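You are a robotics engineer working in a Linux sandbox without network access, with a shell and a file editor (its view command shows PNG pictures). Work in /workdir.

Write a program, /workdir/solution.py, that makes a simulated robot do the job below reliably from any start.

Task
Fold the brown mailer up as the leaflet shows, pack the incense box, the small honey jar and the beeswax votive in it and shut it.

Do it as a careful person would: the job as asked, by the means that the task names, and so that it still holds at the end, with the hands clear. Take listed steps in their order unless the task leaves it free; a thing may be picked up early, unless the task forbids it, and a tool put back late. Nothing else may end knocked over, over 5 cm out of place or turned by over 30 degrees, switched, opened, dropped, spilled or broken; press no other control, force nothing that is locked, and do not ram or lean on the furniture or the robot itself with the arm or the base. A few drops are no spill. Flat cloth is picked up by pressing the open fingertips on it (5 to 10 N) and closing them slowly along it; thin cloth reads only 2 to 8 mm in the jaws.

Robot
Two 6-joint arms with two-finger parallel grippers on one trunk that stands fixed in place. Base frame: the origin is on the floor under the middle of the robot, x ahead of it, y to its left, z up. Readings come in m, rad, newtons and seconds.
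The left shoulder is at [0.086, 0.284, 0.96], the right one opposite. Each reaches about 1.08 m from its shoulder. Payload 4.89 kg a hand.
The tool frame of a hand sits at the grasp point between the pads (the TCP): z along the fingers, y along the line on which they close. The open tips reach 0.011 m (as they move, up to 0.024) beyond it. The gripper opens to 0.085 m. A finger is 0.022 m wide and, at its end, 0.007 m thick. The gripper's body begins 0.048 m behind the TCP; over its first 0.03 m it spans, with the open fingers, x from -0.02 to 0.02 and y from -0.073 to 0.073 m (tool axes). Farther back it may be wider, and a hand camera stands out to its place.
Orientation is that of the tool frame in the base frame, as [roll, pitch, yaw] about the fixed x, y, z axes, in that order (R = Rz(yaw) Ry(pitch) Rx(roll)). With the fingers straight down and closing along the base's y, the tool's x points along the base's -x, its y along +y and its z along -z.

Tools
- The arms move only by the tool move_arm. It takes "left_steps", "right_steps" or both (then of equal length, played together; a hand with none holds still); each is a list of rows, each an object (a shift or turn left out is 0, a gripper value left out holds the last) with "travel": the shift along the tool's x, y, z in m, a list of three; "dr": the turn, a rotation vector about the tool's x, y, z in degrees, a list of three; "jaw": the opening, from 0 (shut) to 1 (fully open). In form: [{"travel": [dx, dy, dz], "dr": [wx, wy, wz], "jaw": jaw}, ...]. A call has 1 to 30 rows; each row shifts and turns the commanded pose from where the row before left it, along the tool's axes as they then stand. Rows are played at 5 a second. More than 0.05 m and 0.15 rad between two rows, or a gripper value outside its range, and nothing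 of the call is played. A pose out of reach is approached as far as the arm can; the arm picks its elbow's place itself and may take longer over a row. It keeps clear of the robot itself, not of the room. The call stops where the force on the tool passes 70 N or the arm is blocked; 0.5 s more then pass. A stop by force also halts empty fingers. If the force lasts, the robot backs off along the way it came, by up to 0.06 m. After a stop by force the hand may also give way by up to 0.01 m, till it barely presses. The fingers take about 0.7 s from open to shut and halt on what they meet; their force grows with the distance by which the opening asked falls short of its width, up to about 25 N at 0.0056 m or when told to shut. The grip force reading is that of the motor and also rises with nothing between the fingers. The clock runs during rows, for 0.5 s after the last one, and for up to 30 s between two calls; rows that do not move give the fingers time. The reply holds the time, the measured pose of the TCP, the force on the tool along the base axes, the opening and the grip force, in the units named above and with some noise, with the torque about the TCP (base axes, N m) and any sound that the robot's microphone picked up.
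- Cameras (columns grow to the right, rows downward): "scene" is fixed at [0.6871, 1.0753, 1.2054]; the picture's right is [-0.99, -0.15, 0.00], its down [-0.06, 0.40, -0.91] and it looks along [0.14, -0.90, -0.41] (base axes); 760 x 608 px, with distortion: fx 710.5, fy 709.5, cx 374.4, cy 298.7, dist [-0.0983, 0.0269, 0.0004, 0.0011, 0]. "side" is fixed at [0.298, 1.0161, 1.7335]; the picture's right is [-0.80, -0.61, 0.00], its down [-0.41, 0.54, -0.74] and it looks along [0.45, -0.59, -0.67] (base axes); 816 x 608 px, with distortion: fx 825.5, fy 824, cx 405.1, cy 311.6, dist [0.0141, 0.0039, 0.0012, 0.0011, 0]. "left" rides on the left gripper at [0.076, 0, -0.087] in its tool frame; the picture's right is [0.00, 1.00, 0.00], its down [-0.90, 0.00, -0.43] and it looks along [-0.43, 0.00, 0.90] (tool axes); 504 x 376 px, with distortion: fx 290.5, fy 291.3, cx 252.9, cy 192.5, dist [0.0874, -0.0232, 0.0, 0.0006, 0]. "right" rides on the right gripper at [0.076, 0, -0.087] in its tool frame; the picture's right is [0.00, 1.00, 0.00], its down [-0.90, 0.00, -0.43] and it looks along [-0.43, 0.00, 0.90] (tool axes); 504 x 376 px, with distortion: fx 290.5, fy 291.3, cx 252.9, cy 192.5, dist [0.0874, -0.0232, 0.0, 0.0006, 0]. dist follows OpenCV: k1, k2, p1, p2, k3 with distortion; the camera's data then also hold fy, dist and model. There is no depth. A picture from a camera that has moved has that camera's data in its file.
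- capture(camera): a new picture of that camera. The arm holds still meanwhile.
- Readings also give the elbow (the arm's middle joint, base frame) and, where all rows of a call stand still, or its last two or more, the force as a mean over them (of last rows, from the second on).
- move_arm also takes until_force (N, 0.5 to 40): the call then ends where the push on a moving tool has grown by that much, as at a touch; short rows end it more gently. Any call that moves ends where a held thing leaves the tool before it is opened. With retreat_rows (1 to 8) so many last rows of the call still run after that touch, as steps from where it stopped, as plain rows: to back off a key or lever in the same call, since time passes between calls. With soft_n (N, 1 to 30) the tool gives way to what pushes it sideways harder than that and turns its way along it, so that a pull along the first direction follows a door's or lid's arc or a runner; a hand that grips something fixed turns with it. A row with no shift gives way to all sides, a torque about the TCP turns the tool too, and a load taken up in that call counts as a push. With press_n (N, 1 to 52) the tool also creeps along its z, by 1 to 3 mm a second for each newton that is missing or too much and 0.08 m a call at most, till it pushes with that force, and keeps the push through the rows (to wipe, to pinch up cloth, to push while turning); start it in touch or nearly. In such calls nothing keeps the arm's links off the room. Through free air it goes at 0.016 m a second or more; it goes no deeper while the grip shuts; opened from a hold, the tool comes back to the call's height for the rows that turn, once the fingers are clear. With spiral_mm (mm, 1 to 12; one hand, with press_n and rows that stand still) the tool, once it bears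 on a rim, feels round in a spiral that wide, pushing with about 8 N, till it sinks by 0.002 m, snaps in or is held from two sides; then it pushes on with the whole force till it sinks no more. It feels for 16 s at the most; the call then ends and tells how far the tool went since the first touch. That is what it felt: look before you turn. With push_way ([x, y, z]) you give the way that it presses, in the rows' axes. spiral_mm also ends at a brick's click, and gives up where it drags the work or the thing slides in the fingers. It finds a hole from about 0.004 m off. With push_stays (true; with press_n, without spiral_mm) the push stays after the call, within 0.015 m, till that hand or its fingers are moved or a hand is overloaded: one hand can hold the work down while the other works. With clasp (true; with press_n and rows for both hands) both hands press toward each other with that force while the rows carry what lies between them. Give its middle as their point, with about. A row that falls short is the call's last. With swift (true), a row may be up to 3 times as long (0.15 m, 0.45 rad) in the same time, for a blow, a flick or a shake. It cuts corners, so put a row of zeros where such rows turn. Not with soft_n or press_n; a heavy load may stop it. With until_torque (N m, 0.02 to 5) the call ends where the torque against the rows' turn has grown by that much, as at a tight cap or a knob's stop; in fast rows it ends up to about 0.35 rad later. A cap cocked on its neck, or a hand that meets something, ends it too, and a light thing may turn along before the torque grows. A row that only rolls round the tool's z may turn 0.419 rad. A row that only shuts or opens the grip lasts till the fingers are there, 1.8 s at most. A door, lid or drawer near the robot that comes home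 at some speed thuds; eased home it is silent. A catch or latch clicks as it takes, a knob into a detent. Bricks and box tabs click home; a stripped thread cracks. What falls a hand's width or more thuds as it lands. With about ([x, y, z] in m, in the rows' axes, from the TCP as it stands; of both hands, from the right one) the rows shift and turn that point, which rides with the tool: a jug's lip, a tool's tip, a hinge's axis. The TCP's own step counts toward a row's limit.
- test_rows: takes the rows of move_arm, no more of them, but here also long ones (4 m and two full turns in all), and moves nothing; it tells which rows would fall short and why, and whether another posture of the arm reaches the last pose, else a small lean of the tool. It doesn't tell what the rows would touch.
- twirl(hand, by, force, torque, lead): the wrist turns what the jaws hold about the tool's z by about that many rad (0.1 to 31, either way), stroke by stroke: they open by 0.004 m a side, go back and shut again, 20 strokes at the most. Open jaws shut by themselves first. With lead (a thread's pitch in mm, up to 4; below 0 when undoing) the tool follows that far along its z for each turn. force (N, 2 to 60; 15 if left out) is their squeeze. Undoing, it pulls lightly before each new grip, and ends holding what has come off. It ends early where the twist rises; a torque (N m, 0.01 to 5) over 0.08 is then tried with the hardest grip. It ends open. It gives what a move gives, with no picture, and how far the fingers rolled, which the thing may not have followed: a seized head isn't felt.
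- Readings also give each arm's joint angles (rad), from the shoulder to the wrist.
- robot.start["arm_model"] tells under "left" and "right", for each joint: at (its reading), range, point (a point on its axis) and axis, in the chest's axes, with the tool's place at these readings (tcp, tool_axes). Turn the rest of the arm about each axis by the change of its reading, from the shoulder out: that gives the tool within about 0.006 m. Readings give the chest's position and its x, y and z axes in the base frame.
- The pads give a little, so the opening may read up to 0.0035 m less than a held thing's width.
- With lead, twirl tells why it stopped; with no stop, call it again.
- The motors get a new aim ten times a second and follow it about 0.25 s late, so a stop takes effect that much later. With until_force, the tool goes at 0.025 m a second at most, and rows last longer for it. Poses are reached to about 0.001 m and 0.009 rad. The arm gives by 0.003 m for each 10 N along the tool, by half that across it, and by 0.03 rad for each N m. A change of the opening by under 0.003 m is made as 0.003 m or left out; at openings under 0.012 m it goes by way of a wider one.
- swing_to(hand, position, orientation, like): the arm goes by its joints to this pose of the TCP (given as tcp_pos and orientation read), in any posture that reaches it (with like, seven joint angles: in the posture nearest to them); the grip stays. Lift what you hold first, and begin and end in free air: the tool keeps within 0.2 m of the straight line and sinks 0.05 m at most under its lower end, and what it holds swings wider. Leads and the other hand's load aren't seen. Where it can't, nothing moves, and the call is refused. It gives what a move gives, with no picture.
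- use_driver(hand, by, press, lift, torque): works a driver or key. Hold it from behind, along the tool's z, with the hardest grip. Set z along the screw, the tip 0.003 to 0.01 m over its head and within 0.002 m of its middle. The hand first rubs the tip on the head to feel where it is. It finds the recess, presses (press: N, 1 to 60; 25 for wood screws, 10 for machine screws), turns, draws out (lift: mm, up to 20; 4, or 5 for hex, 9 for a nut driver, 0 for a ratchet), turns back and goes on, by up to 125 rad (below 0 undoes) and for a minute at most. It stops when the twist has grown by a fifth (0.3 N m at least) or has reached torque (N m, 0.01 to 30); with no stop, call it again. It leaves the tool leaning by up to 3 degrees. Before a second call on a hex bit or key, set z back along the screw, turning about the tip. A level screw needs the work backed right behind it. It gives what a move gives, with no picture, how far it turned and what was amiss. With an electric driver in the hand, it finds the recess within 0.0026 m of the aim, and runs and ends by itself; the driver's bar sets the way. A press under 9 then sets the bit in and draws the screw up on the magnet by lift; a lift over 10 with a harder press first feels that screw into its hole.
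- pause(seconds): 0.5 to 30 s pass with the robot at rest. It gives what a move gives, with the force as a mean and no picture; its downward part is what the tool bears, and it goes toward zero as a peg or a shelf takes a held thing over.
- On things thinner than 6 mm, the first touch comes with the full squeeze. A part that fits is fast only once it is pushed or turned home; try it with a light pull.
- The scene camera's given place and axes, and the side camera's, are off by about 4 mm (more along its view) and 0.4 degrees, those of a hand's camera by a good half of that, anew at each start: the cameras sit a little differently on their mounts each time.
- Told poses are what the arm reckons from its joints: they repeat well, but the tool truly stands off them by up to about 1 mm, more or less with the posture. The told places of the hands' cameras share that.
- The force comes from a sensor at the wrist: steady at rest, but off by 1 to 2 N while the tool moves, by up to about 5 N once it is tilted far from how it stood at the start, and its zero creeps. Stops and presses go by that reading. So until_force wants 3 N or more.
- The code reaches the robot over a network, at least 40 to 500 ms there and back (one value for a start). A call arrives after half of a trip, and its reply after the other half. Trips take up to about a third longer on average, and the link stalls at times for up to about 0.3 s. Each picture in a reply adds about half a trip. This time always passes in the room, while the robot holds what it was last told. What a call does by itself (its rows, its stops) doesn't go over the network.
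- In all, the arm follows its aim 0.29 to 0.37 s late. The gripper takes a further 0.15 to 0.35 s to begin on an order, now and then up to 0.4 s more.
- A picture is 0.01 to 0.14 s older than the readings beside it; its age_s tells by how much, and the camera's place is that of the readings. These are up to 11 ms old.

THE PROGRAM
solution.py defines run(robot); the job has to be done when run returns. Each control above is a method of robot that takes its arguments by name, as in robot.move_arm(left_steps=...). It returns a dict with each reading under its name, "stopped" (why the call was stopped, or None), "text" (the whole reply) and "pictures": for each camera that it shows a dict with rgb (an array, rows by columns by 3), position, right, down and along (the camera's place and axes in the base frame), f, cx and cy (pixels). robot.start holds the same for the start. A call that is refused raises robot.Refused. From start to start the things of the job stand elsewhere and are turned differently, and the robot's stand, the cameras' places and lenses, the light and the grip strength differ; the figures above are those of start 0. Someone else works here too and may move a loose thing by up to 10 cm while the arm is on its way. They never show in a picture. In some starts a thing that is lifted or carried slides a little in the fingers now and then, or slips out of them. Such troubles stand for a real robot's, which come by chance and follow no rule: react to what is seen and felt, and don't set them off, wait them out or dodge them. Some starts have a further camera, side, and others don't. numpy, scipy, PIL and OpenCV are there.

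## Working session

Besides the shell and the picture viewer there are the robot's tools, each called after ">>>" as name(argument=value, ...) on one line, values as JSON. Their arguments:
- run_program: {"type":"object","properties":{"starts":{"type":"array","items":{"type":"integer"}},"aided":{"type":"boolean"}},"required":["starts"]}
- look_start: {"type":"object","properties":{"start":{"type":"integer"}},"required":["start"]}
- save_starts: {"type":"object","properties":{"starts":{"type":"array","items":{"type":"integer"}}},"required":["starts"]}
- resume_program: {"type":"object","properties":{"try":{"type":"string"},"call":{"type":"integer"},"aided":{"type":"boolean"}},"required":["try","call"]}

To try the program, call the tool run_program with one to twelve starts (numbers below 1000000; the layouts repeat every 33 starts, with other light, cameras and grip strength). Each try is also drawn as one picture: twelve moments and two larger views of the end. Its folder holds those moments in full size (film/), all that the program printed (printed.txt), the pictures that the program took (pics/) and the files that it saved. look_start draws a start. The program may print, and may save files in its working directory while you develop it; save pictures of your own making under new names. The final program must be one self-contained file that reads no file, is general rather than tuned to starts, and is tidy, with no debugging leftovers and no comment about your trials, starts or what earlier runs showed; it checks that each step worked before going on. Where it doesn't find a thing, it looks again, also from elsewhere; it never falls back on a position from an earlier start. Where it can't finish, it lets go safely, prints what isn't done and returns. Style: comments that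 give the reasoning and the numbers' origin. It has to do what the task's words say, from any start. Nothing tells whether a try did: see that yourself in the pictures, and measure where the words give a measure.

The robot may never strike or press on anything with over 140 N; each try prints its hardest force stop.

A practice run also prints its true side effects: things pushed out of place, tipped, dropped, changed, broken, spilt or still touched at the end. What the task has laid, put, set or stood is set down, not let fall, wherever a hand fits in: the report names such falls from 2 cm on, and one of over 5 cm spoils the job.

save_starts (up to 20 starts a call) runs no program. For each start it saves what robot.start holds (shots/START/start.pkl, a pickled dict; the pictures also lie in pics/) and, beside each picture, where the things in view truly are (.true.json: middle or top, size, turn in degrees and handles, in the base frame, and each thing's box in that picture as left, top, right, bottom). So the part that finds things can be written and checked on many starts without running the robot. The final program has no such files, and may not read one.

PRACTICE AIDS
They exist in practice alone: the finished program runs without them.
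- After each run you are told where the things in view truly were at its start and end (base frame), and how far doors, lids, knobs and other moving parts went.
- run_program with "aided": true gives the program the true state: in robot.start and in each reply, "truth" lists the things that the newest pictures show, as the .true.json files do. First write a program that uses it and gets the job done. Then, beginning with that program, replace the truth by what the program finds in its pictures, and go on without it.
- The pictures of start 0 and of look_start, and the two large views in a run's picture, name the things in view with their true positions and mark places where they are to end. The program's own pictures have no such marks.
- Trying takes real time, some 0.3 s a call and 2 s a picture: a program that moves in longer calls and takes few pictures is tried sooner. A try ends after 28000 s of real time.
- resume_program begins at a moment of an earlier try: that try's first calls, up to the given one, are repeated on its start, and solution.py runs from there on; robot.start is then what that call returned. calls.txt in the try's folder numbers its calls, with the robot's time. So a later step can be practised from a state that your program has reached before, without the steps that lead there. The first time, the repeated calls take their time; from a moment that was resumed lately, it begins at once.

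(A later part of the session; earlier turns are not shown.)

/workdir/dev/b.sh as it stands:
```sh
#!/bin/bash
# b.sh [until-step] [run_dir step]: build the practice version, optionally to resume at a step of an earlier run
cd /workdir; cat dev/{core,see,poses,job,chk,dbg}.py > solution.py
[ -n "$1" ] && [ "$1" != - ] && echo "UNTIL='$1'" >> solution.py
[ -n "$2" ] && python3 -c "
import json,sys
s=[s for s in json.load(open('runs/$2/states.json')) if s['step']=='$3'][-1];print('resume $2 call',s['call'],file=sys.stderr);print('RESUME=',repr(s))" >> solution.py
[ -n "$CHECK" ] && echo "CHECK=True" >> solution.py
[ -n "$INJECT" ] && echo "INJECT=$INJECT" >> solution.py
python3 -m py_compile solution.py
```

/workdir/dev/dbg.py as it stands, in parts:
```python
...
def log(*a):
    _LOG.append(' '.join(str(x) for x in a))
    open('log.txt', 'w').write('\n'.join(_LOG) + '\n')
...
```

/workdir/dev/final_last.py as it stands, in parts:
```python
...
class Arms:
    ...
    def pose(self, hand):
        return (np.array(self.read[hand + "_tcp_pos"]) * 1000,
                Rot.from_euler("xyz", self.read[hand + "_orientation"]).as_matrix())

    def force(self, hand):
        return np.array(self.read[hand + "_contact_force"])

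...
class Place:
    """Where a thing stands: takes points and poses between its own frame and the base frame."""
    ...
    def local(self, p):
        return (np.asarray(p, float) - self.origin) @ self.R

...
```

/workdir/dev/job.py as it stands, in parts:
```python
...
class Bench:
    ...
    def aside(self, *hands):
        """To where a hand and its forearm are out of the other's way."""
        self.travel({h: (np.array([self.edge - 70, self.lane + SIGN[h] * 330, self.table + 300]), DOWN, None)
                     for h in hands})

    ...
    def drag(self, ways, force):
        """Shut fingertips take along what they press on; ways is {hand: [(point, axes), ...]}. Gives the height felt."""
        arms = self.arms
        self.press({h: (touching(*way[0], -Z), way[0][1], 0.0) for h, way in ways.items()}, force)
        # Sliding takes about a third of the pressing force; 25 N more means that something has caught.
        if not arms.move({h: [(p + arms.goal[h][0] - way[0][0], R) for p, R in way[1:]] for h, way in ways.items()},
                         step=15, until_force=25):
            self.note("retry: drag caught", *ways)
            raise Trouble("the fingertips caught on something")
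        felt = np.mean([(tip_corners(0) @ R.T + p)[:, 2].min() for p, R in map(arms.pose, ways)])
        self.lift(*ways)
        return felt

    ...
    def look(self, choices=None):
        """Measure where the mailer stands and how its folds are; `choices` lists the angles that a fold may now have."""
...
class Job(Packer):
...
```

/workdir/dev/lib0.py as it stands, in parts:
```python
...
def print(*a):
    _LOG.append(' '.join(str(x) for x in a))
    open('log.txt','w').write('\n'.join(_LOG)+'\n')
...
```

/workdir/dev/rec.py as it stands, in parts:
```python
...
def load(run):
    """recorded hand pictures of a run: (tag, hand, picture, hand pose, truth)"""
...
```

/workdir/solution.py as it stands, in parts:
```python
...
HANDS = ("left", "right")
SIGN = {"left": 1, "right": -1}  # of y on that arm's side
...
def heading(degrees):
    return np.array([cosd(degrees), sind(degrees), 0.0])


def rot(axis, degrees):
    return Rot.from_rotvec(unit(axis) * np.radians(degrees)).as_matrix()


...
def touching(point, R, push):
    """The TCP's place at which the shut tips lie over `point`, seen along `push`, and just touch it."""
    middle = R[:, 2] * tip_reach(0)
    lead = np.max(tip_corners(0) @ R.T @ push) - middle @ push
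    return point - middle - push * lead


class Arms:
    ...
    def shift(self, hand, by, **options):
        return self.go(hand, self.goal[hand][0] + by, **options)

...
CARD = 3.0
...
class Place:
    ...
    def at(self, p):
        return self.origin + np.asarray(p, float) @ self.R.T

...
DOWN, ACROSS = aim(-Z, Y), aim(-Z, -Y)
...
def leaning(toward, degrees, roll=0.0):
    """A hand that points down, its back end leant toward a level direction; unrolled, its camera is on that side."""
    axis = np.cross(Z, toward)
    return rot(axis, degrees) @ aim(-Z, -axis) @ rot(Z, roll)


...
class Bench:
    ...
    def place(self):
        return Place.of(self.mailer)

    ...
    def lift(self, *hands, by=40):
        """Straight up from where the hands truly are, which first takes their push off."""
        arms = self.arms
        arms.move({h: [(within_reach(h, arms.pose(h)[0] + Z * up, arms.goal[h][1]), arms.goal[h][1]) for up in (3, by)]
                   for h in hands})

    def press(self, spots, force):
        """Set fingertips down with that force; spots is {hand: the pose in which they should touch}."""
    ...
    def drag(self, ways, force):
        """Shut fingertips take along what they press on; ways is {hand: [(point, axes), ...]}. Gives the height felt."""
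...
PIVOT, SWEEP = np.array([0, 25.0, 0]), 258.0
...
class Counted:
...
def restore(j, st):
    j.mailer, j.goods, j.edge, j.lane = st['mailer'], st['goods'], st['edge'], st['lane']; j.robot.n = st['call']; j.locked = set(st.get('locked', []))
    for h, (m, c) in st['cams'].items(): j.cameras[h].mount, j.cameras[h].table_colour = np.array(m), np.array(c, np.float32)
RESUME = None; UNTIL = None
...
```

```bash
cd /workdir; cat >> dev/dbg.py <<'E'
def _drag(self, ways, force, _d=Job.drag):
    a = self.arms; m0 = a.move
    def where(tag):
        m = TRUE.get('brown mailer')
        if m:
            P = Place(m['centre'][0] * 1000, m['centre'][1] * 1000, 740, m['yaw'])
            log('   AT', tag, f"yaw {m['yaw']:.0f} x {m['centre'][0] * 1000:.0f}", *[f"{h[0]}{P.local(a.pose(h)[0]).round()} F{a.force(h).round()}" for h in ways], a.read['stopped'])
    def move(paths, **o):
        if o.get('until_force') != 25: return m0(paths, **o)
        where('from'); r = m0(paths, **o); where('to  '); return r
    a.move = move
    try: return _d(self, ways, force)
    finally: del a.move
Job.drag = _drag
E
dev/b.sh back 053_start100 lay
```

```text
(no output)
```

>>> resume_program(try="053_start100", call=20, aided=true)

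```text
start 100: the program ran to its end; ended at 209 s after 113 calls; force stops 0; side effects: none; picture: runs/054_start100/film.png
truly, at the start (base frame, m): brown mailer middle [0.719, 0.2, 0.741], turned -97.0 degrees; incense box middle [0.959, -0.003, 0.753], turned -94.0 degrees; brown mailer inside top [0.723, 0.199, 0.743], turned -97.0 degrees; small honey jar middle [0.904, 0.407, 0.759], turned 67.0 degrees; beeswax votive middle [0.815, 0.566, 0.756], turned -101.0 degrees; brown mailer right inner wall middle [0.695, 0.0, 0.741], turned to 0.0 degrees (shut 90.0, open 0.0); brown mailer right front ear middle [0.624, 0.087, 0.741], turned to -0.0 degrees (shut 90.0, open 0.0); brown mailer right wall top middle [0.699, 0.033, 0.741], turned to 0.0 degrees (shut 90.0, open 0.0); brown mailer right outer wall middle [0.703, 0.067, 0.741], turned to -0.0 degrees (shut 90.0, open 0.0); brown mailer left front ear middle [0.652, 0.332, 0.741], turned to -0.0 degrees (shut 90.0, open 0.0); brown mailer right back ear middle [0.786, 0.068, 0.741], turned to 0.0 degrees (shut 90.0, open 0.0); brown mailer front wall middle [0.637, 0.21, 0.741], turned to -0.0 degrees (shut 90.0, open 0.0); brown mailer left inner wall middle [0.742, 0.4, 0.741], turned to 0.0 degrees (shut 90.0, open 0.0); brown mailer left wall top middle [0.739, 0.367, 0.741], turned to 0.0 degrees (shut 90.0, open 0.0); brown mailer left outer wall middle [0.735, 0.333, 0.741], turned to -0.0 degrees (shut 90.0, open 0.0); brown mailer right lid wing middle [0.869, 0.067, 0.741], turned to 0.0 degrees (shut 90.0, open 0.0)
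truly, at the end (base frame, m): brown mailer middle [0.795, 0.1, 0.742], turned 88.0 degrees; incense box middle [0.953, -0.18, 0.753], turned 0.0 degrees; brown mailer inside top [0.791, 0.1, 0.743], turned 88.0 degrees; small honey jar middle [0.904, 0.407, 0.759], turned 67.0 degrees; beeswax votive middle [0.815, 0.566, 0.756], turned -101.0 degrees; brown mailer left back ear middle [0.709, -0.02, 0.742], turned to 0.0 degrees (shut 90.0, open 0.0); brown mailer right back ear middle [0.718, 0.226, 0.742], turned to 0.2 degrees (shut 90.0, open 0.0); brown mailer left outer wall middle [0.79, -0.034, 0.741], turned to -0.0 degrees (shut 90.0, open 0.0); brown mailer right outer wall middle [0.8, 0.234, 0.741], turned to -0.0 degrees (shut 90.0, open 0.0); brown mailer right lid wing middle [0.634, 0.22, 0.742], turned to 0.1 degrees (shut 90.0, open 0.0); brown mailer left wall top middle [0.789, -0.068, 0.742], turned to 0.0 degrees (shut 90.0, open 0.0); brown mailer left lid wing middle [0.626, -0.008, 0.742], turned to 0.2 degrees (shut 90.0, open 0.0); brown mailer right wall top middle [0.801, 0.268, 0.742], turned to 0.1 degrees (shut 90.0, open 0.0); brown mailer left inner wall middle [0.787, -0.101, 0.742], turned to 0.0 degrees (shut 90.0, open 0.0); brown mailer back wall middle [0.712, 0.103, 0.742], turned to 0.0 degrees (shut 90.0, open 0.0); brown mailer right inner wall middle [0.802, 0.301, 0.742], turned to -0.0 degrees (shut 90.0, open 0.0)
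truly, parts that move: brown mailer right inner wall turns from 90 (shut) to 0 (open) degrees: 0 at the start, 0 to 0 on the way, -0 at the end; brown mailer right front ear turns from 90 (shut) to 0 (open) degrees: -0 at the start, -0 to 0.1 on the way, 0.1 at the end; brown mailer right wall top turns from 90 (shut) to 0 (open) degrees: 0 at the start, 0 to 0.1 on the way, 0.1 at the end; brown mailer right outer wall turns from 90 (shut) to 0 (open) degrees: -0 at the start, -0 to -0 on the way, -0 at the end; brown mailer left front ear turns from 90 (shut) to 0 (open) degrees: -0 at the start, -0 to 0.1 on the way, 0.1 at the end; brown mailer right back ear turns from 90 (shut) to 0 (open) degrees: 0 at the start, 0 to 0.2 on the way, 0.2 at the end; brown mailer front wall turns from 90 (shut) to 0 (open) degrees: -0 at the start, -0 to -0 on the way, 0 at the end; brown mailer left inner wall turns from 90 (shut) to 0 (open) degrees: 0 at the start, 0 to 0 on the way, 0 at the end
```

```bash
cd /workdir && grep -E "AT|look" $(ls -d runs/* | tail -1)/log.txt | cut -c1-260
```

```text
   AT from yaw -97 x 719 l[ 1. 24. 26.] F[-1.  1. 13.] None
   AT to   yaw -95 x 708 l[22. 19. 27.] F[ 0.  5. 12.] None
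look #31 t=55 (708,113,-95) err(0.0,-2.0,-0.1) 
look #43 t=71 (709,115,-95) err(0.9,0.2,-0.0) 
   AT from yaw -95 x 708 l[-92. -52.  26.] F[-3.  1. 14.] r[ 93. 102.  27.] F[-3. -1. 13.] None
   AT to   yaw -105 x 707 l[-95. -50.  27.] F[1. 0. 3.] r[ 93. 103.  27.] F[-2. -1.  3.] stopped in row 4 (left hand): the force on the tool changed by as much as was asked; the commanded pose now lies on the row's line, as far along as the tool got
look #54 t=86 (708,116,-105) err(1.3,0.2,-0.1) 
   AT from yaw -105 x 707 l[-78. -66.  26.] F[-1. -2. 15.] r[ 77. 118.  27.] F[ 0.  0. 14.] None
   AT to   yaw -134 x 712 l[-83. -63.  27.] F[1. 0. 3.] r[ 82. 113.  27.] F[-1. -1.  2.] stopped in row 8 (left hand): the force on the tool changed by as much as was asked; the commanded pose now lies on the row's line, as far along as the tool got
look #66 t=105 (713,122,-133) err(0.5,0.4,0.6) 
   AT from yaw -134 x 712 l[-23. -93.  26.] F[-2. -2. 14.] r[ 22. 143.  27.] F[-1. -1. 14.] None
   AT to   yaw -159 x 719 l[-44. -87.  27.] F[ 0. -1.  2.] r[ 41. 138.  27.] F[-2. -0.  4.] stopped in row 9 (left hand): the force on the tool changed by as much as was asked; the commanded pose now lies on the row's line, as far along as the tool got
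look #77 t=123 (720,127,-158) err(0.8,0.7,0.5) 
   AT from yaw -159 x 719 l[ 28. -92.  27.] F[-3.  1. 14.] r[-31. 141.  27.] F[-3. -2. 14.] None
   AT to   yaw 174 x 729 l[ -0. -95.  27.] F[ 1. -1.  3.] r[ -7. 146.  27.] F[-0. -0.  0.] stopped in row 10 (left hand): the force on the tool changed by as much as was asked; the commanded pose now lies on the row's line, as far along as the tool got
look #88 t=141 (729,128,-185) err(0.5,0.6,0.6) 
   AT from yaw 174 x 729 l[ 79. -67.  27.] F[-1. -0. 15.] r[-80. 115.  27.] F[-1. -1. 14.] None
   AT to   yaw 165 x 732 l[ 75. -69.  27.] F[ 1. -0.  2.] r[-78. 117.  27.] F[-1. -1.  3.] stopped in row 4 (left hand): the force on the tool changed by as much as was asked; the commanded pose now lies on the row's line, as far along as the tool got
look #99 t=156 (732,126,-194) err(0.2,0.1,-0.3) 
   AT from yaw 166 x 732 l[ 91. -53.  27.] F[-3.  1. 14.] r[-91. 104.  27.] F[ 0.  0. 12.] None
   AT to   yaw 125 x 746 l[ 74. -68.  27.] F[ 1. -1.  2.] r[-79. 116.  27.] F[-1.  0.  1.] stopped in row 12 (left hand): the force on the tool changed by as much as was asked; the commanded pose now lies on the row's line, as far along as the tool got
look #110 t=175 (747,116,-235) err(1.2,0.1,-0.2) 
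   AT from yaw 125 x 746 l[117.  -4.  27.] F[-0. -1. 15.] r[-118.   51.   27.] F[-1. -1. 14.] None
   AT to   yaw 108 x 768 l[117.  -4.  27.] F[ 0. -0.  2.] r[-117.   52.   27.] F[-1. -1.  1.] stopped in row 8 (left hand): the force on the tool changed by as much as was asked; the commanded pose now lies on the row's line, as far along as the tool got
look #123 t=194 (769,110,-252) err(0.6,-0.2,0.1) 
   AT from yaw 108 x 768 l[119.  11.  27.] F[ 0. -1. 12.] r[-120.   38.   27.] F[-1. -1. 13.] None
   AT to   yaw 88 x 795 l[119.   5.  27.] F[-7.  1. 15.] r[-120.   40.   27.] F[ 3. -1. 11.] None
look #133 t=209 (796,101,-272) err(0.6,0.5,0.1) 
```

```bash
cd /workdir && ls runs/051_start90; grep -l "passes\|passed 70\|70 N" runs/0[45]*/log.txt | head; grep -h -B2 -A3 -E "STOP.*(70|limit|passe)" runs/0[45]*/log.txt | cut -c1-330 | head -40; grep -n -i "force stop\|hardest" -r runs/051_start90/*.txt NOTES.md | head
```

```text
calls.txt
film
film.png
log.txt
pics
printed.txt
rec.pkl
solution.py
states.json
runs/043_start27/log.txt
runs/051_start90/log.txt
pressed #307 t=683  | r F[-2  0 21] e[ 1  1 11] g72.5
flap bent #311 t=696 box off(3,-1,-1) tilt 0 back=84 lid=-10 flap=109 | l F[-6  2  1] e[-2  0 -1] g2.8 | r F[-1 -1 21] e[ 1  2 11] g72.5 q [0.38, 1.12, 0.0, 1.66, 4.41, 1.94, -1.6]
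   STOP: 702.4 stopped in row 2 (right hand): the held thing left the tool ['<module>', 'run', 'bend_flap', 'lift']
look #320 t=710 (694,103,-90) err(-1.4,0.8,0.6) flap=59/60 Linner=90/98 Rinner=90/97
=== shut #320
pressed #326 t=724  | r F[ 0  0 22] e[ 1  0 11] g72.0
--
pressed #271 t=658  | r F[-2  0 22] e[ 1  1 11] g72.0
   text: 670.3 ['the left forearm leant on something, up to 25 N']
   STOP: 670.3 stopped in row 17 (left hand): the arm was blocked (forearm on something outside) ['<module>', 'run', 'bend_flap', 'play']
Traceback (most recent call last):
  File "solution.py", line 1572, in run
    step()
--
pressed #340 t=695  | r F[ 0  1 18] e[ 2  1 11] g72.0
wings in #342 t=701 lid=39 | l F[ 0 -1  3] e[-2  0  2] g71.5 | r F[ 0  1 18] e[ 1  1 11] g72.3
   STOP: 704.3 stopped in row 10 (left hand): the held thing left the tool ['<module>', 'run', 'shut', 'play']
astride #344 t=706 box off(5,-1,-0) tilt 0 lid=52 flap=101 | l F[-3  0  4] e[0 0 0] g36.8 | r F[-1  2 23] e[ 1  0 10] g73.3
flap in #345 t=708 box off(5,-1,-0) tilt 0 lid=58 flap=104 | l F[ 1  3 20] e[1 0 9] g40.0 | r F[ 0  2 23] e[ 1  0 10] g73.3
home #346 t=712 box off(5,-1,-0) tilt 0 lid=87 flap=41 | l F[ 0  3 20] e[2 0 8] g52.8 | r F[ 0  2 23] e[ 2  0 10] g72.3
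--
pressed #184 t=352  | r F[-3 -2 19] e[-1  0 11] g0.0
side over #187 t=360 Lbe=90 Lfe=90 Linner=12 Louter=90 Ltop=79 | l F[0 2 2] e[-2  0  3] g0.0 | r F[-2 -2 21] e[ 0  0 11] g0.0
   STOP: 370.1 stopped in row 16 (left hand): the held thing left the tool ['run', 'fold_sides', 'roll_side', 'play']
rolled #191 t=371 Lbe=89 Lfe=90 Linner=69 Louter=90 Ltop=89 | l F[-1 -1  1] e[0 0 0] g27.9 | r F[-5 -1 26] e[ 0  0 11] g0.0
pinched #192 t=373 Lbe=90 Lfe=90 Linner=109 Louter=90 Ltop=71 | l F[-2  1  3] e[0 0 1] g9.6
down 6 #193 t=374 Lbe=90 Lfe=90 Linner=108 Louter=90 Ltop=72 | l F[-7  1 24] e[ 0  0 10] g9.6
--
pressed #326 t=660  | r F[-2  0 21] e[ 2  1 11] g72.8
wings in #328 t=666 lid=36 | l F[2 2 2] e[-1  0  2] g71.6 | r F[-2  0 21] e[ 2  1 11] g72.8
   STOP: 670.2 stopped in row 10 (left hand): the held thing left the tool ['<module>', 'run', 'shut', 'play']
astride #330 t=672 box off(5,-1,0) tilt 0 lid=50 flap=101 | l F[-3  0  3] e[ 0 -1 -1] g37.2 | r F[-3 -3 26] e[ 1  0 11] g72.5
flap in #331 t=674 box off(5,-1,0) tilt 0 lid=58 flap=103 | l F[ 1  3 17] e[1 0 7] g39.1 | r F[-3 -1 25] e[ 2  0 10] g73.2
home #332 t=677 box off(5,-1,0) tilt 0 lid=87 flap=42 | l F[ 0  3 18] e[2 0 7] g52.7 | r F[-3 -1 25] e[ 2  0 10] g72.8
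--
pinch #313 t=660  | l F[ 0 -2  2] e[ 0 -2  0] g2.8
flap bent #314 t=665 back=84 lid=-22 flap=110 | l F[ 0 -2  5] e[ 0 -1  3] g2.8 | r F[-1 -1 20] e[ 1  0 11] g73.6
   STOP: 670.4 stopped in row 2 (right hand): the held thing left the tool ['bend_flap', 'until', 'bend', 'lift']
look #322 t=677 (696,97,-90) err(-1.3,0.8,0.1) lid=-4/-5 flap=58/58 Ltop=90/83 Linner=90/96 Rtop=90/82 Rinner=90/97
=== shut #322
```

```bash
cd /workdir && grep -h -B2 -A3 -E "passe[sd]|70 N" runs/043_start27/log.txt runs/051_start90/log.txt | cut -c1-330; grep -l "force on the tool p\|force on the tool e\|over 70" runs/*/log.txt; grep -h -B1 -A2 "STOP" runs/0[45]*/log.txt | grep STOP | grep -v "left the tool" | cut -c1-220
```

```text
look #67 t=114 (714,-146,-74) err(0.2,1.1,0.5) 
pressed #72 t=121  | l F[ 0  0 14] e[0 0 8] g0.0 | r F[-1  0 13] e[ 1 -1  8] g0.0
   STOP: 123.8 stopped in row 12 (right hand): the force on the tool passed its limit at 70 N (the readings are from after the stop) ['lay_lid_forward', 'until', 'swivel', 'drag']
retry after: stopped in row 12 (right hand): the force on the tool passed its limit at 70 N (the readings are from after the stop); the commanded pose is now the measured one #73 t=124 box off(4,10,39) tilt 0 
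   fit 63 0.06
look #79 t=130 (718,-136,-35) err(0.2,0.4,-0.0) 
retry? #79 t=130 
--
look #43 t=75 (714,110,-85) err(-0.1,1.4,0.1) 
pressed #48 t=84  | l F[-2  0 15] e[1 0 8] g0.0/15N | r F[-2  0 14] e[1 0 7] g0.0/15N
   STOP: 85.4 stopped in row 5 (right hand): the force on the tool passed its limit at 70 N (the readings are from after the stop) ['until', 'attempt', 'swivel', 'drag']
retry after: stopped in row 5 (right hand): the force on the tool passed its limit at 70 N (the readings are from after the stop); the commanded pose is now the measured one #49 t=85 box off(-4,-4,10) tilt 0 
look #55 t=92 (710,107,-75) err(-0.2,1.0,-0.2) 
again #55 t=92 
pressed #59 t=100  | l F[-1  0 15] e[ 1 -1  7] g0.0/15N | r F[ 0  0 14] e[2 0 6] g0.0/15N
runs/026_start16/log.txt
runs/043_start27/log.txt
runs/051_start90/log.txt
   STOP: 661.2 stopped in row 17 (left hand): the arm was blocked (forearm on something outside) ['<module>', 'run', 'bend_flap', 'play']
   STOP: 670.3 stopped in row 17 (left hand): the arm was blocked (forearm on something outside) ['<module>', 'run', 'bend_flap', 'play']
   STOP: 594.3 stopped in row 17 (left hand): the arm was blocked (forearm on something outside) ['<module>', 'run', 'bend_flap', 'play']
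   STOP: 885.2 stopped in row 17 (left hand): the arm was blocked (forearm on something outside) ['<module>', 'run', 'bend_flap', 'play']
   STOP: 123.8 stopped in row 12 (right hand): the force on the tool passed its limit at 70 N (the readings are from after the stop) ['lay_lid_forward', 'until', 'swivel', 'drag']
   STOP: 85.4 stopped in row 5 (right hand): the force on the tool passed its limit at 70 N (the readings are from after the stop) ['until', 'attempt', 'swivel', 'drag']
```

```bash
cd /workdir && dev/b.sh back 053_start100 lay && cat >> solution.py <<'E'
def run(robot):
    r = Counted(robot); j = r.job = Job(r); restore(j, RESUME); a = j.arms
    j.mailer.update(x=719, y=200, yaw=-97)
    s = j.place.at(PIVOT + Z * CARD); to = np.array([j.edge + 135, j.lane, s[2]])
    j.drag({'left': [(s, DOWN), (s + (to - s) * 1.12, DOWN)]}, 14)
    for force, limit, kw in ((14, 15, {}), (9, 15, {}), (9, 15, {}), (14, 40, {}), (14, 40, {}), (14, 15, {'one': 1})):
        for sign in (1, -1):
            if not sign * 0:
                steps = [rot(Z, sign * 60 * (k - 0.5)) for k in np.linspace(0, 1, 13)]
                ways = {h: [(to + R @ Y * SIGN[h] * 120, R @ DOWN) for R in steps] for h in HANDS}
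                j.press({h: (touching(*w[0], -Z), w[0][1], 0.0) for h, w in ways.items()}, force)
                paths = {h: [(p + a.goal[h][0] - w[0][0], R) for p, R in w[1:]] for h, w in ways.items()}
                if kw:
                    for i in range(12):
                        ok = a.move({h: paths[h][i:i + 1] for h in HANDS}, step=15, until_force=limit)
                        log('     row', i, ok, *[a.force(h).round() for h in HANDS], *[a.pose(h)[0][2].round(1) for h in HANDS])
                        if not ok: break
                else:
                    a.move(paths, step=15, until_force=limit)
                log('EXP', force, limit, sign, TRUE['brown mailer']['yaw'], a.read['stopped'] and a.read['stopped'][:32], [l for l in a.read['text'].split('\n') if 'stops' in l or 'heard' in l])
                j.lift(*HANDS)
    log(a.read['text'])
E
```

```text
resume 053_start100 call 20
```

>>> resume_program(try="053_start100", call=20, aided=true)

```text
start 100: the program ran to its end; ended at 181 s after 86 calls; force stops 0; side effects: none; picture: runs/055_start100/film.png
truly, at the start (base frame, m): brown mailer middle [0.719, 0.2, 0.741], turned -97.0 degrees; incense box middle [0.959, -0.003, 0.753], turned -94.0 degrees; brown mailer inside top [0.723, 0.199, 0.743], turned -97.0 degrees; small honey jar middle [0.904, 0.407, 0.759], turned 67.0 degrees; beeswax votive middle [0.815, 0.566, 0.756], turned -101.0 degrees; brown mailer right inner wall middle [0.695, 0.0, 0.741], turned to 0.0 degrees (shut 90.0, open 0.0); brown mailer right front ear middle [0.624, 0.087, 0.741], turned to -0.0 degrees (shut 90.0, open 0.0); brown mailer right wall top middle [0.699, 0.033, 0.741], turned to 0.0 degrees (shut 90.0,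 open 0.0); brown mailer right outer wall middle [0.703, 0.067, 0.741], turned to -0.0 degrees (shut 90.0, open 0.0); brown mailer left front ear middle [0.652, 0.332, 0.741], turned to -0.0 degrees (shut 90.0, open 0.0); brown mailer right back ear middle [0.786, 0.068, 0.741], turned to 0.0 degrees (shut 90.0, open 0.0); brown mailer front wall middle [0.637, 0.21, 0.741], turned to -0.0 degrees (shut 90.0, open 0.0); brown mailer left inner wall middle [0.742, 0.4, 0.741], turned to 0.0 degrees (shut 90.0, open 0.0); brown mailer left wall top middle [0.739, 0.367, 0.741], turned to 0.0 degrees (shut 90.0, open 0.0); brown mailer left outer wall middle [0.735, 0.333, 0.741], turned to -0.0 degrees (shut 90.0, open 0.0); brown mailer right lid wing middle [0.869, 0.067, 0.741], turned to 0.0 degrees (shut 90.0, open 0.0)
truly, at the end (base frame, m): brown mailer middle [0.704, 0.093, 0.742], turned -49.0 degrees; incense box middle [0.953, -0.18, 0.753], turned 0.0 degrees; brown mailer inside top [0.707, 0.096, 0.743], turned -49.0 degrees; small honey jar middle [0.904, 0.407, 0.759], turned 67.0 degrees; beeswax votive middle [0.815, 0.566, 0.756], turned -101.0 degrees; brown mailer right outer wall middle [0.793, -0.007, 0.742], turned to -0.0 degrees (shut 90.0, open 0.0); brown mailer left back ear middle [0.684, 0.239, 0.742], turned to -0.0 degrees (shut 90.0, open 0.0); brown mailer right wall top middle [0.815, -0.033, 0.742], turned to 0.1 degrees (shut 90.0, open 0.0); brown mailer left outer wall middle [0.616, 0.194, 0.742], turned to 0.0 degrees (shut 90.0, open 0.0); brown mailer right inner wall middle [0.837, -0.058, 0.742], turned to 0.0 degrees (shut 90.0, open 0.0); brown mailer right front ear middle [0.724, -0.053, 0.742], turned to 0.1 degrees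 (shut 90.0, open 0.0); brown mailer left wall top middle [0.593, 0.219, 0.742], turned to 0.0 degrees (shut 90.0, open 0.0); brown mailer right back ear middle [0.847, 0.055, 0.742], turned to 0.1 degrees (shut 90.0, open 0.0); brown mailer back wall middle [0.767, 0.148, 0.742], turned to -0.0 degrees (shut 90.0, open 0.0); brown mailer left inner wall middle [0.571, 0.244, 0.742], turned to -0.0 degrees (shut 90.0, open 0.0); brown mailer left lid wing middle [0.752, 0.288, 0.742], turned to 0.1 degrees (shut 90.0, open 0.0)
truly, parts that move: brown mailer right inner wall turns from 90 (shut) to 0 (open) degrees: 0 at the start, 0 to 0 on the way, 0 at the end; brown mailer right front ear turns from 90 (shut) to 0 (open) degrees: -0 at the start, -0 to 0.1 on the way, 0.1 at the end; brown mailer right wall top turns from 90 (shut) to 0 (open) degrees: 0 at the start, 0 to 0.1 on the way, 0.1 at the end; brown mailer right outer wall turns from 90 (shut) to 0 (open) degrees: -0 at the start, -0 to -0 on the way, -0 at the end; brown mailer left front ear turns from 90 (shut) to 0 (open) degrees: -0 at the start, -0 to -0 on the way, 0 at the end; brown mailer right back ear turns from 90 (shut) to 0 (open) degrees: 0 at the start, 0 to 0.1 on the way, 0.1 at the end; brown mailer front wall turns from 90 (shut) to 0 (open) degrees: -0 at the start, -0 to -0 on the way, 0 at the end; brown mailer left inner wall turns from 90 (shut) to 0 (open) degrees: 0 at the start, 0 to 0 on the way, -0 at the end
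```

```bash
cd /workdir && grep -E "EXP|row " $(ls -d runs/* | tail -1)/log.txt | cut -c1-200; cat $(ls -d runs/* | tail -1)/printed.txt | tail
```

```text
EXP 14 15 1 -93.0 stopped in row 2 (right hand): t []
EXP 14 15 -1 -95.0 stopped in row 2 (left hand): th []
EXP 9 15 1 -73.0 stopped in row 6 (right hand): t []
EXP 9 15 -1 -77.0 stopped in row 2 (left hand): th []
EXP 9 15 1 -54.0 stopped in row 7 (right hand): t []
EXP 9 15 -1 -66.0 stopped in row 4 (left hand): th []
EXP 14 40 1 -19.0 None []
EXP 14 40 -1 -66.0 None []
EXP 14 40 1 -19.0 None []
EXP 14 40 -1 -66.0 None []
     row 0 True [ 5. -2. 11.] [-7.  3. 16.] 766.7 766.8
     row 1 True [ 6. -2. 11.] [-8.  1. 17.] 766.6 766.7
     row 2 True [ 6. -1. 12.] [-10.   1.  16.] 766.8 766.6
     row 3 True [ 5. -1. 11.] [-7.  0. 16.] 766.7 766.6
     row 4 False [-1. -0.  3.] [ 1. -0.  2.] 766.8 767.0
EXP 14 15 1 -46.0 stopped in row 1 (right hand): t []
     row 0 False [1. 1. 2.] [-1. -1.  2.] 766.7 766.9
EXP 14 15 -1 -49.0 stopped in row 1 (left hand): th []
```

```bash
cd /workdir && grep -h -A1 "set votive" runs/053_*/log.txt | cut -c1-150; grep -h -A1 "set honey" runs/053_*/log.txt | cut -c1-150; python3 - <<'E'
import pickle
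last=None
for r in pickle.load(open('/workdir/runs/053_start104/rec.pkl','rb')):
    t=r[4].get('incense box')
    if t and (t['centre'],t['yaw'])!=last: print(r[0],t['centre'],t['yaw'],t['tilt']);last=(t['centre'],t['yaw'])
E
sed -n '/=== pack/,/=== left/p' runs/053_start101/log.txt | cut -c1-200 | head -24; cat dev/poses.py | sed -n 1,60p
```

```text
set votive -1.1 #337 t=679  | l F[0 1 1] e[0 0 0] g41.3/18N
released #338 t=681 box off(-1,3,-0) tilt 0  | l F[0 1 1] e[0 0 0] g49.5/0N
--
set votive -3.7 #317 t=698  | l F[ 0  0 -1] e[0 0 0] g40.7/17N
released #318 t=700 box off(-0,4,-1) tilt 0  | l F[ 0 -1  1] e[0 0 0] g49.2/0N
--
set votive -3.1 #305 t=641  | l F[ 0 -2  1] e[0 0 0] g40.8/17N
released #306 t=643 box off(-0,3,-1) tilt 0  | l F[ 0 -2  1] e[0 0 0] g49.6/0N
--
set votive -3.8 #409 t=865  | l F[1 1 0] e[0 0 0] g40.9/18N
released #410 t=867 box off(1,4,-1) tilt 0  | l F[0 1 1] e[0 0 0] g49.7/0N
--
set votive 0.0 #336 t=673  | l F[1 0 1] e[0 0 0] g40.9/18N
released #337 t=675  | l F[0 0 1] e[0 0 0] g49.6/0N
set honey jar 0.0 #321 t=643  | l F[0 1 1] e[0 0 0] g45.2/19N
released #322 t=645  | l F[0 1 1] e[0 0 0] g53.4/0N
--
set honey jar 0.7 #301 t=659  | l F[-1  0  0] e[0 0 0] g46.0/18N
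released #302 t=661  | l F[-1  0  0] e[0 0 0] g53.1/0N
--
set honey jar 0.3 #30 t=56 box off(2,2,-0) tilt 0  | l F[-1 -1  1] e[0 0 0] g45.2/20N
released #31 t=58 box off(2,2,-0) tilt 0  | l F[ 0 -1  0] e[0 0 0] g52.8/0N
--
set honey jar -0.2 #289 t=604  | l F[ 0 -1  0] e[0 0 0] g45.6/21N
released #290 t=606  | l F[-1 -1  0] e[0 0 0] g52.8/0N
--
set honey jar -0.2 #393 t=827  | l F[0 0 1] e[0 0 0] g45.8/19N
released #394 t=829  | l F[0 0 0] e[0 0 0] g53.2/0N
--
set honey jar 0.4 #320 t=639  | l F[1 0 0] e[0 0 0] g45.2/18N
released #321 t=641  | l F[1 0 0] e[0 0 0] g53.6/0N
3 [0.795, -0.171, 0.753] 106.0 0
30 [0.748, -0.239, 0.753] 180.0 0
270 [0.697, -0.027, 0.753] 179.0 0
288 [0.696, -0.031, 0.753] 179.0 0
306 [0.694, -0.035, 0.753] 179.0 0
324 [0.692, -0.045, 0.753] 179.0 0
341 [0.69, -0.045, 0.753] 179.0 0
358 [0.666, -0.131, 0.753] -178.0 0
374 [0.701, 0.077, 0.756] -180.0 0
382 [0.701, 0.036, 0.756] 180.0 0
414 [0.7, 0.039, 0.756] 179.0 0
427 [0.698, 0.039, 0.756] 179.0 0
440 [0.696, 0.039, 0.756] 179.0 0
458 [0.697, 0.039, 0.756] 179.0 0
=== pack #237
close look at incense box 0.84 #241 t=526  inc err[0.1 0.8] tilt 0
gripped incense box #244 t=533  | r F[0 1 1] e[-1  0 -1] g41.6/11N
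pack incense box Grasp(hand='right', toward=-180.0, lean=10.0, width=42.0, gap=70.0) #244 t=533 
   STOP: 536.2 stopped in row 12 (right hand): the held thing left the tool ['pack', '_carry', 'carry', 'move']
slip #245 t=536  inc err[135.1 -79.2] tilt 0
released #246 t=538  | r F[1 0 0] e[0 0 0] g49.2/0N
retry after: stopped in row 12 (right hand): the held thing left the tool; the commanded pose is now the measured one #247 t=540 
look #252 t=547 (698,100,-90) err(-1.0,1.0,0.2) Ltop=90/82 Linner=90/98 Rtop=90/80 Rinner=90/99
refound incense box 0.73 #252 t=547  inc err[0.8 0.9] tilt 0
close look at incense box 0.93 #256 t=555  inc err[0.3 1. ] tilt 0
gripped incense box #259 t=563  | r F[0 1 0] e[-1  1  0] g41.6/11N
pack incense box Grasp(hand='right', toward=np.float64(-179.98034110586065), lean=10.0, width=42.0, gap=70.0) #259 t=563 
   STOP: 564.9 stopped in row 9 (right hand): the held thing left the tool ['pack', '_carry', 'carry', 'move']
slip #260 t=565 
released #261 t=567  | r F[ 1  0 -1] e[0 0 0] g49.2/0N
retry after: stopped in row 9 (right hand): the held thing left the tool; the commanded pose is now the measured one #262 t=568 
look #267 t=575 (698,100,-90) err(-0.8,1.2,0.3) Ltop=90/82 Linner=90/98 Rtop=90/80 Rinner=90/99
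refound incense box 0.74 #267 t=575  inc err[0.6 1.1] tilt 0
close look at incense box 0.93 #271 t=584  inc err[0.5 0.8] tilt 0
gripped incense box #274 t=591  | r F[0 1 1] e[-1  0  0] g41.6/11N
pack incense box Grasp(hand='right', toward=np.float64(-179.07718273243), lean=10.0, width=42.0, gap=70.0) #274 t=591 
set incense box 0.3 #277 t=601  | r F[0 1 0] e[0 0 0] g41.6/10N
released #278 t=603  | r F[0 1 0] e[0 0 0] g48.8/0N


# ---------------------------------------------------------------- poses of the hands, in the mailer's frame
# Poses at the mailer's ends are given for its +x end. Their leans and rolls are those with which the knuckles, the
# camera and the wrist keep clear of the panels that already stand, of the table and of the other hand.
DOWN, ACROSS = aim(-Z, Y), aim(-Z, -Y)
LID_CREASE = np.array([0, HALF_WIDTH, WALL + CARD / 2])
# The outside of the shut fingers, from their tips to the knuckles.
FINGERS = np.array([[sx * x, sy * y, -back] for back in range(0, 38, 2) for sx in (-1, 1) for sy in (-1, 1)
                    for x, y in ((11, 7), (7.5, 13 if back > 7 else 7))])


def leaning(toward, degrees, roll=0.0):
    """A hand that points down, its back end leant toward a level direction; unrolled, its camera is on that side."""
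    axis = np.cross(Z, toward)
    return rot(axis, degrees) @ aim(-Z, -axis) @ rot(Z, roll)


def mirror(s, poses):
    """Poses for the mailer's +x end, taken to the end s."""
    flip = np.array([s, 1.0, 1.0])
    return [(p * flip, R * flip[:, None] * [1, s, 1], *gap) for p, R, *gap in poses]


def sweep(end, knots):
    """Poses, 7 degrees apart, of shut fingers that push the back (end = 1) or front (end = -1) wall round its crease.

    Each knot holds the wall's angle, the tips' distance from the crease along the wall and off its mid-plane, the
    slope of the hand, counted like the angle, and the tips' x. The tips should keep their distance from the crease:
    sliding toward it under load, their rubber would buckle the card.
    """
    hinge, flat, axis, poses = np.array([0, end * HALF_WIDTH, CARD / 2]), end * Y, end * X, []
    for a, b in zip(knots, knots[1:]):
        count = int(np.ceil(max(abs(b[0] - a[0]) / 7, 1)))
        for fold, radius, off, slope, x in np.linspace(a, b, count + 1)[int(bool(poses)):]:
            R = aim(-(rot(axis, slope) @ flat), axis)
            tips = hinge + X * x + rot(axis, fold) @ (flat * radius - Z * off)
            poses.append((tips - R[:, 2] * tip_reach(0), R, 0.0))
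    return poses


def under_edge(fold, length, slope, x):
    """The knot at which a panel's free edge lies on the fingers' upper side, 11 mm off their axis and 13 from the tips."""
    d = slope - fold
    return fold, length - 13 * cosd(d) + 11 * sind(d), CARD / 2 + 13 * sind(d) + 11 * cosd(d), slope, x


def on_wall(fold, x, radius=54.0):
    """The knot at which the tips' corner bears on the wall near its top. The hand trails it and stops short of upright."""
    slope = min(88.0, fold - 35.0)
    return fold, radius - 11 * sind(fold - slope), CARD / 2 + 10.5 * cosd(fold - slope), slope, x


def ear_pose(end, fold):
    """Shut fingers on the back (end = 1) or front (end = -1) ear, 38 mm out and low, so as not to rock its wall."""
    k = (fold + 15) / 163
    R = leaning(heading(45 - 90 * k), 38, 45) if end > 0 else leaning(heading(70 * k - 70), 38, 90)
    along, out = heading(-end * fold), heading(end * (90 - fold))
    return touching(np.array([EAR_HINGE, end * HALF_WIDTH, 14]) + along * 38 + out * CARD / 2, R, -out), R, 0.0
```

```bash
cd /workdir && cat > tmp/sl.py <<'E'
import pickle,glob,re,numpy as np
for d in sorted(glob.glob('/workdir/runs/0[45]*')):
    try: L=open(d+'/log.txt').read().split('\n');R=pickle.load(open(d+'/rec.pkl','rb'))
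    except Exception: continue
    for i,l in enumerate(L):
        if l.startswith('slide '):
            n=int(re.search(r'#(\d+)',l).group(1));name=next(g for g in ('incense','honey','votive') if g in l[:25])
            get=lambda r:next((t for k,t in r[4].items() if name in k),None)
            a=[get(r) for r in R if r[0]<=n and get(r)];b=[get(r) for r in R if r[0]>n and get(r)]
            if a and b: print(d[-12:],re.sub(r'np.float64\([^)]*\)| +(?= )','',l)[:75],'moved',((np.array(b[min(1,len(b)-1)]['centre'])-a[-1]['centre'])*1000).round()[:2],re.findall(r'F\[.*',L[i+1]))
E
python3 tmp/sl.py; grep -h -E "^slip|INJECT" runs/0[45]*/log.txt | cut -c1-120; grep -h -B1 "^slip" runs/0[45]*/log.txt | grep STOP | cut -c1-100
```

```text
/044_start14 slide votive (2.5, 'right', 180, 30) by [-15.7 -0. 0. ] #278 t=578  moved [7. 2.] ['F[-4  1 19] e[0 0 9] g72.2']
/044_start14 slide votive (2.5, 'right', 180, 30) by [-16.1 1. 0. ] #295 t=610  moved [6. 1.] ['F[-2  1 20] e[0 0 9] g72.5']
/044_start14 slide votive (, 'left', 180, 30) by [-16.7 1.8 0. ] #312 t=641  moved [ 6. -2.] ['F[-3  3 20] e[0 1 9] g72.2']
/044_start14 slide votive (, 'right', 180, 30) by [-17. 0.7 0. ] #329 t=672  moved [8. 1.] ['F[-2  1 20] e[1 0 9] g72.5']
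/044_start14 slide votive (, 'right', 180, 30) by [-18.3 2.3 0. ] #345 t=703  moved [10. -4.] ['F[-2  1 18] e[ 0 -1  9] g72.2']
/044_start23 slide honey jar (, 'left', 180, 10) by [ 16.7 -44.1 0. ] #291 t=570  moved [ 18. -45.] ['F[-3  1 18] e[0 1 9] g73.5']
/044_start29 slide honey jar (4.0, 'right', 150, 48) by [-79.4 42.3 0. ] #548 t=1138  moved [0. 0.] ['F[-1  3 -2] e[ 1  1 -5] g0.0']
/044_start29 slide honey jar (4.0, 'right', 150, 48) by [-79.2 42.7 0. ] #587 t=1208  moved [0. 0.] ['F[ 0  2 -3] e[ 0  1 -3] g0.0']
/044_start31 slide honey jar (, 'left', 180, 10) by [ 15. -53.4 0. ] #319 t=693  moved [ 17. -54.] ['F[-4 -1 18] e[1 1 9] g72.5']
/044_start52 slide honey jar (, 'left', 180, 10) by [ 13.5 -53.8 0. ] #328 t=636  moved [ 17. -55.] ['F[-3 -1 18] e[ 1 -1  9] g72.0']
053_start104 slide incense box (, 'right', 240, 10) by [-17.5 -88.3 0. ] #279 t=594 box  moved [-1. -4.] ['F[2 0 6] e[0 1 2] g0.0/28N']
053_start104 slide incense box (, 'right', 240, 10) by [-17.1 -88.4 0. ] #297 t=627 box  moved [-2. -4.] ['F[ 1 -1  7] e[0 0 1] g0.0/27N']
053_start104 slide incense box (, 'right', 240, 10) by [-16.3 -88.5 0. ] #315 t=659 box  moved [ -2. -10.] ['F[ 1 -1  6] e[-1  0  1] g0.0/25N']
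053_start104 slide incense box (0.8333333333333334, 'right', 180, 10) by [-16. -88.6 0.  moved [-2.  0.] ['F[ 1 -1  6] e[-2  0  1] g0.0/24N']
053_start104 slide incense box (2.5, 'right', 210, 30) by [-22.4 -87.2 0. ] #350 t=723 b moved [-24. -86.] ['F[ 1 -1  8] e[-2  0  2] g0.0/23N']
slip #248 t=466  inc err[ 250.  -324.9] tilt 0
   INJECT drop incense box at [ 84.   1. 109.]
slip #232 t=456  inc err[ 248.2 -208.5] tilt 90
   INJECT drop incense box at [186.  -1. 109.]
slip #216 t=461  inc err[ -12.9 -153. ] tilt 0
   INJECT drop votive at [ 0. 18. 84.]
slip #271 t=568  vot err[ 75.2 460.5] tilt 0
   INJECT drop incense box at [245.  -2.  70.]
slip #236 t=548  inc err[ 19.9 -93.9] tilt 0
   INJECT drop votive at [-231.   -1.  114.]
slip #271 t=631  vot err[205.1  94.1] tilt 0
   INJECT drop honey jar at [-189.   -5.  121.]
slip #323 t=744  hon err[289.1  86.8] tilt 0
   INJECT drop incense box at [25.  2. 79.]
slip #252 t=489  inc err[ 245.8 -254.9] tilt 0
   INJECT drop votive at [-352.  107.   87.]
slip #285 t=554  vot err[16.9 29.4] tilt 0
   INJECT drop honey jar at [-203.   -5.  121.]
slip #317 t=619  hon err[237.  124.1] tilt 0
   INJECT drop incense box at [245.  -2.  96.]
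slip #217 t=428 box off(3,1,0) tilt 0  inc err[ 32.2 -95.7] tilt 0
   INJECT drop votive at [-245.   -2.   75.]
slip #252 t=498  vot err[ 55.3 290. ] tilt 0
   INJECT drop honey jar at [-50. -13. 121.]
slip #284 t=562 box off(2,2,0) tilt 0  hon err[201.8 478.2] tilt 0
   INJECT drop incense box at [157.  -1. 109.]
slip #245 t=548  inc err[ 133.5 -167.5] tilt 0
   INJECT drop votive at [-216.   -0.  114.]
slip #414 t=865  vot err[105.8  91.1] tilt 0
   INJECT drop honey jar at [-92. -11. 121.]
slip #466 t=970  hon err[262.7 188. ] tilt 90
   INJECT drop incense box at [25.  2. 94.]
slip #234 t=514  inc err[ 255.5 -256. ] tilt 0 hon err[-5.1 -5. ] tilt 0 vot err[-3.3 -4.2] tilt 0
   INJECT drop votive at [-245.   -2.  114.]
slip #280 t=614  hon err[-5.1 -5. ] tilt 0 vot err[171.6 151.7] tilt 0
   INJECT drop honey jar at [-64. -12. 121.]
slip #312 t=684  hon err[120.3 354.8] tilt 0
   INJECT drop incense box at [230.  -2. 109.]
slip #254 t=492  inc err[263.7 -48.7] tilt 0 vot err[ 3.9 -1.1] tilt 0
   INJECT drop votive at [-231.   -1.  114.]
slip #289 t=563  vot err[119.  145.9] tilt 0
   INJECT drop honey jar at [-64. -12. 121.]
slip #321 t=628  hon err[243.5 291. ] tilt 0
slip #281 t=633  hon err[ 46.  263.2] tilt 0
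slip #227 t=444  inc err[ 68.1 -37.6] tilt 0 hon err[-4.2 -0.3] tilt 0
slip #245 t=536  inc err[135.1 -79.2] tilt 0
slip #260 t=565 
slip #264 t=574 box off(3,0,0) tilt 0  inc err[  48.9 -212.9] tilt 0
   STOP: 465.7 stopped in row 21 (right hand): the held thing left the tool ['run', '<lambda>', 'pac
   STOP: 633.2 stopped in row 18 (left hand): the held thing left the tool ['attempt', 'pack', '_car
   STOP: 443.7 stopped in row 13 (right hand): the held thing left the tool ['attempt', 'pack', '_ca
   STOP: 536.2 stopped in row 12 (right hand): the held thing left the tool ['pack', '_carry', 'carr
   STOP: 564.9 stopped in row 9 (right hand): the held thing left the tool ['pack', '_carry', 'carry
   STOP: 574.5 stopped in row 16 (right hand): the held thing left the tool ['pack', '_carry', 'carr
```

```bash
cd /workdir && sed -i 's/step=15, until_force=25):/step=15, until_force=40):/' dev/job.py && sed -i "s/o.get('until_force') != 25/o.get('until_force') != 40 or not CHECK/" dev/dbg.py && dev/b.sh - 053_start104 pack && cat >> solution.py <<'E'
def run(robot):
    r = Counted(robot); j = r.job = Job(r); restore(j, RESUME); a = j.arms
    def true():
        robot.capture(camera='scene'); t = next(t for t in r.capture(camera='scene')['truth'] + r.capture(camera='right')['truth'] if 'incense' in t['name'])
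        return np.array(t['centre']) * 1000, t['yaw'], t['tilt']
    j.aside(*HANDS); j.look()
    c = np.array([697., -27, 753])
    for toward, lean, force, slow, by in ((240, 10, 6, 0, (0, -25)), (240, 10, 12, 1, (0, -25)), (240, 30, 6, 1, (0, -25)), (270, 30, 6, 1, (0, -25)), (180, 30, 6, 1, (0, -25)), (180, 30, 6, 0, (0, -25)), (180, 0, 6, 1, (0, -25)), (180, 0, 6, 0, (0, -25)), (180, 10, 6, 1, (25, 0)), (180, 30, 6, 1, (25, 0)), (180, 30, 6, 1, (-25, 0)), (180, 20, 6, 1, (0, -25))):
        try:
            R = leaning(heading(toward), lean); top = np.r_[c[:2], j.table + 26]
            j.press({'right': (touching(top, R, -Z), R, 0.0)}, force)
            a.shift('right', np.r_[by, 0], step=15, **({'until_force': 40} if slow else {}))
            F = a.force('right'); j.lift('right', by=100)
            t = next(t for t in r.capture(camera='right')['truth'] if 'incense' in t['name']); c2 = np.array(t['centre']) * 1000
            log('EXP', toward, lean, force, slow, by, 'moved', (c2 - c).round(), t['yaw'], t['tilt'], F.round()); c = c2
        except Exception as e: log('EXP', toward, lean, repr(e))
E
```

```text
resume 053_start104 call 256
```

>>> resume_program(try="053_start104", call=271, aided=true)

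```text
start 104: the program ran to its end; ended at 710 s after 72 calls; force stops 0; side effects: none; picture: runs/056_start104/film.png
truly, at the start (base frame, m): brown mailer middle [0.775, 0.097, 0.741], turned -112.0 degrees; incense box middle [0.795, -0.171, 0.753], turned 106.0 degrees; brown mailer inside top [0.778, 0.096, 0.743], turned -112.0 degrees; small honey jar middle [0.869, 0.425, 0.759], turned -9.0 degrees; beeswax votive middle [0.992, 0.347, 0.756], turned -151.0 degrees; brown mailer right inner wall middle [0.701, -0.09, 0.741], turned to 0.0 degrees (shut 90.0, open 0.0); brown mailer right wall top middle [0.713, -0.059, 0.741], turned to 0.0 degrees (shut 90.0, open 0.0); brown mailer right front ear middle [0.654, 0.013, 0.741], turned to -0.0 degrees (shut 90.0, open 0.0); brown mailer right outer wall middle [0.725, -0.027, 0.741], turned to -0.0 degrees (shut 90.0, open 0.0); brown mailer right back ear middle [0.805, -0.047, 0.741], turned to 0.0 degrees (shut 90.0, open 0.0); brown mailer left front ear middle [0.744, 0.242, 0.741], turned to -0.0 degrees (shut 90.0, open 0.0); brown mailer front wall middle [0.698, 0.128, 0.741], turned to -0.0 degrees (shut 90.0, open 0.0); brown mailer right lid wing middle [0.886, -0.07, 0.741], turned to 0.0 degrees (shut 90.0, open 0.0)
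truly, at the end (base frame, m): brown mailer middle [0.697, 0.101, 0.741], turned -90.0 degrees; incense box middle [0.713, -0.245, 0.753], turned 179.0 degrees; brown mailer inside top [0.701, 0.101, 0.743], turned -90.0 degrees; small honey jar middle [0.869, 0.425, 0.759], turned -9.0 degrees; beeswax votive middle [0.992, 0.347, 0.756], turned -151.0 degrees; brown mailer tuck flap middle [0.751, 0.101, 0.931], turned to 0.2 degrees (shut 90.0, open 0.0); brown mailer left lid wing middle [0.75, 0.216, 0.854], turned to 0.1 degrees (shut 90.0, open 0.0); brown mailer lid middle [0.75, 0.101, 0.853], turned to 0.2 degrees (shut 90.0, open 0.0); brown mailer right lid wing middle [0.75, -0.013, 0.854], turned to 0.1 degrees (shut 90.0, open 0.0); brown mailer left wall top middle [0.697, 0.202, 0.803], turned to 82.7 degrees (shut 90.0, open 0.0); brown mailer right wall top middle [0.697, 0.001, 0.803], turned to 82.6 degrees (shut 90.0, open 0.0); brown mailer right outer wall middle [0.697, -0.002, 0.772], turned to 89.6 degrees (shut 90.0, open 0.0); brown mailer right back ear middle [0.726, 0.001, 0.771], turned to 89.5 degrees (shut 90.0, open 0.0); brown mailer right inner wall middle [0.697, 0.005, 0.773], turned to 96.6 degrees (shut 90.0, open 0.0); brown mailer right front ear middle [0.667, 0.001, 0.771], turned to 89.5 degrees (shut 90.0, open 0.0); brown mailer left inner wall middle [0.697, 0.198, 0.773], turned to 96.5 degrees (shut 90.0, open 0.0)
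truly, parts that move: brown mailer right inner wall turns from 90 (shut) to 0 (open) degrees: 0 at the start, 0 to 105 on the way, 96.6 at the end; brown mailer right wall top turns from 90 (shut) to 0 (open) degrees: 0 at the start, 0 to 99.1 on the way, 82.6 at the end; brown mailer right front ear turns from 90 (shut) to 0 (open) degrees: -0 at the start, -78.8 to 153.8 on the way, 89.5 at the end; brown mailer right outer wall turns from 90 (shut) to 0 (open) degrees: -0 at the start, -0 to 90.2 on the way, 89.6 at the end; brown mailer right back ear turns from 90 (shut) to 0 (open) degrees: 0 at the start, -78.1 to 153.5 on the way, 89.5 at the end; brown mailer left front ear turns from 90 (shut) to 0 (open) degrees: -0 at the start, -78.8 to 155.1 on the way, 89.5 at the end; brown mailer front wall turns from 90 (shut) to 0 (open) degrees: -0 at the start, -0 to 163 on the way, 89.2 at the end; brown mailer right lid wing turns from 90 (shut) to 0 (open) degrees: 0 at the start, 0 to 0.1 on the way, 0.1 at the end
```

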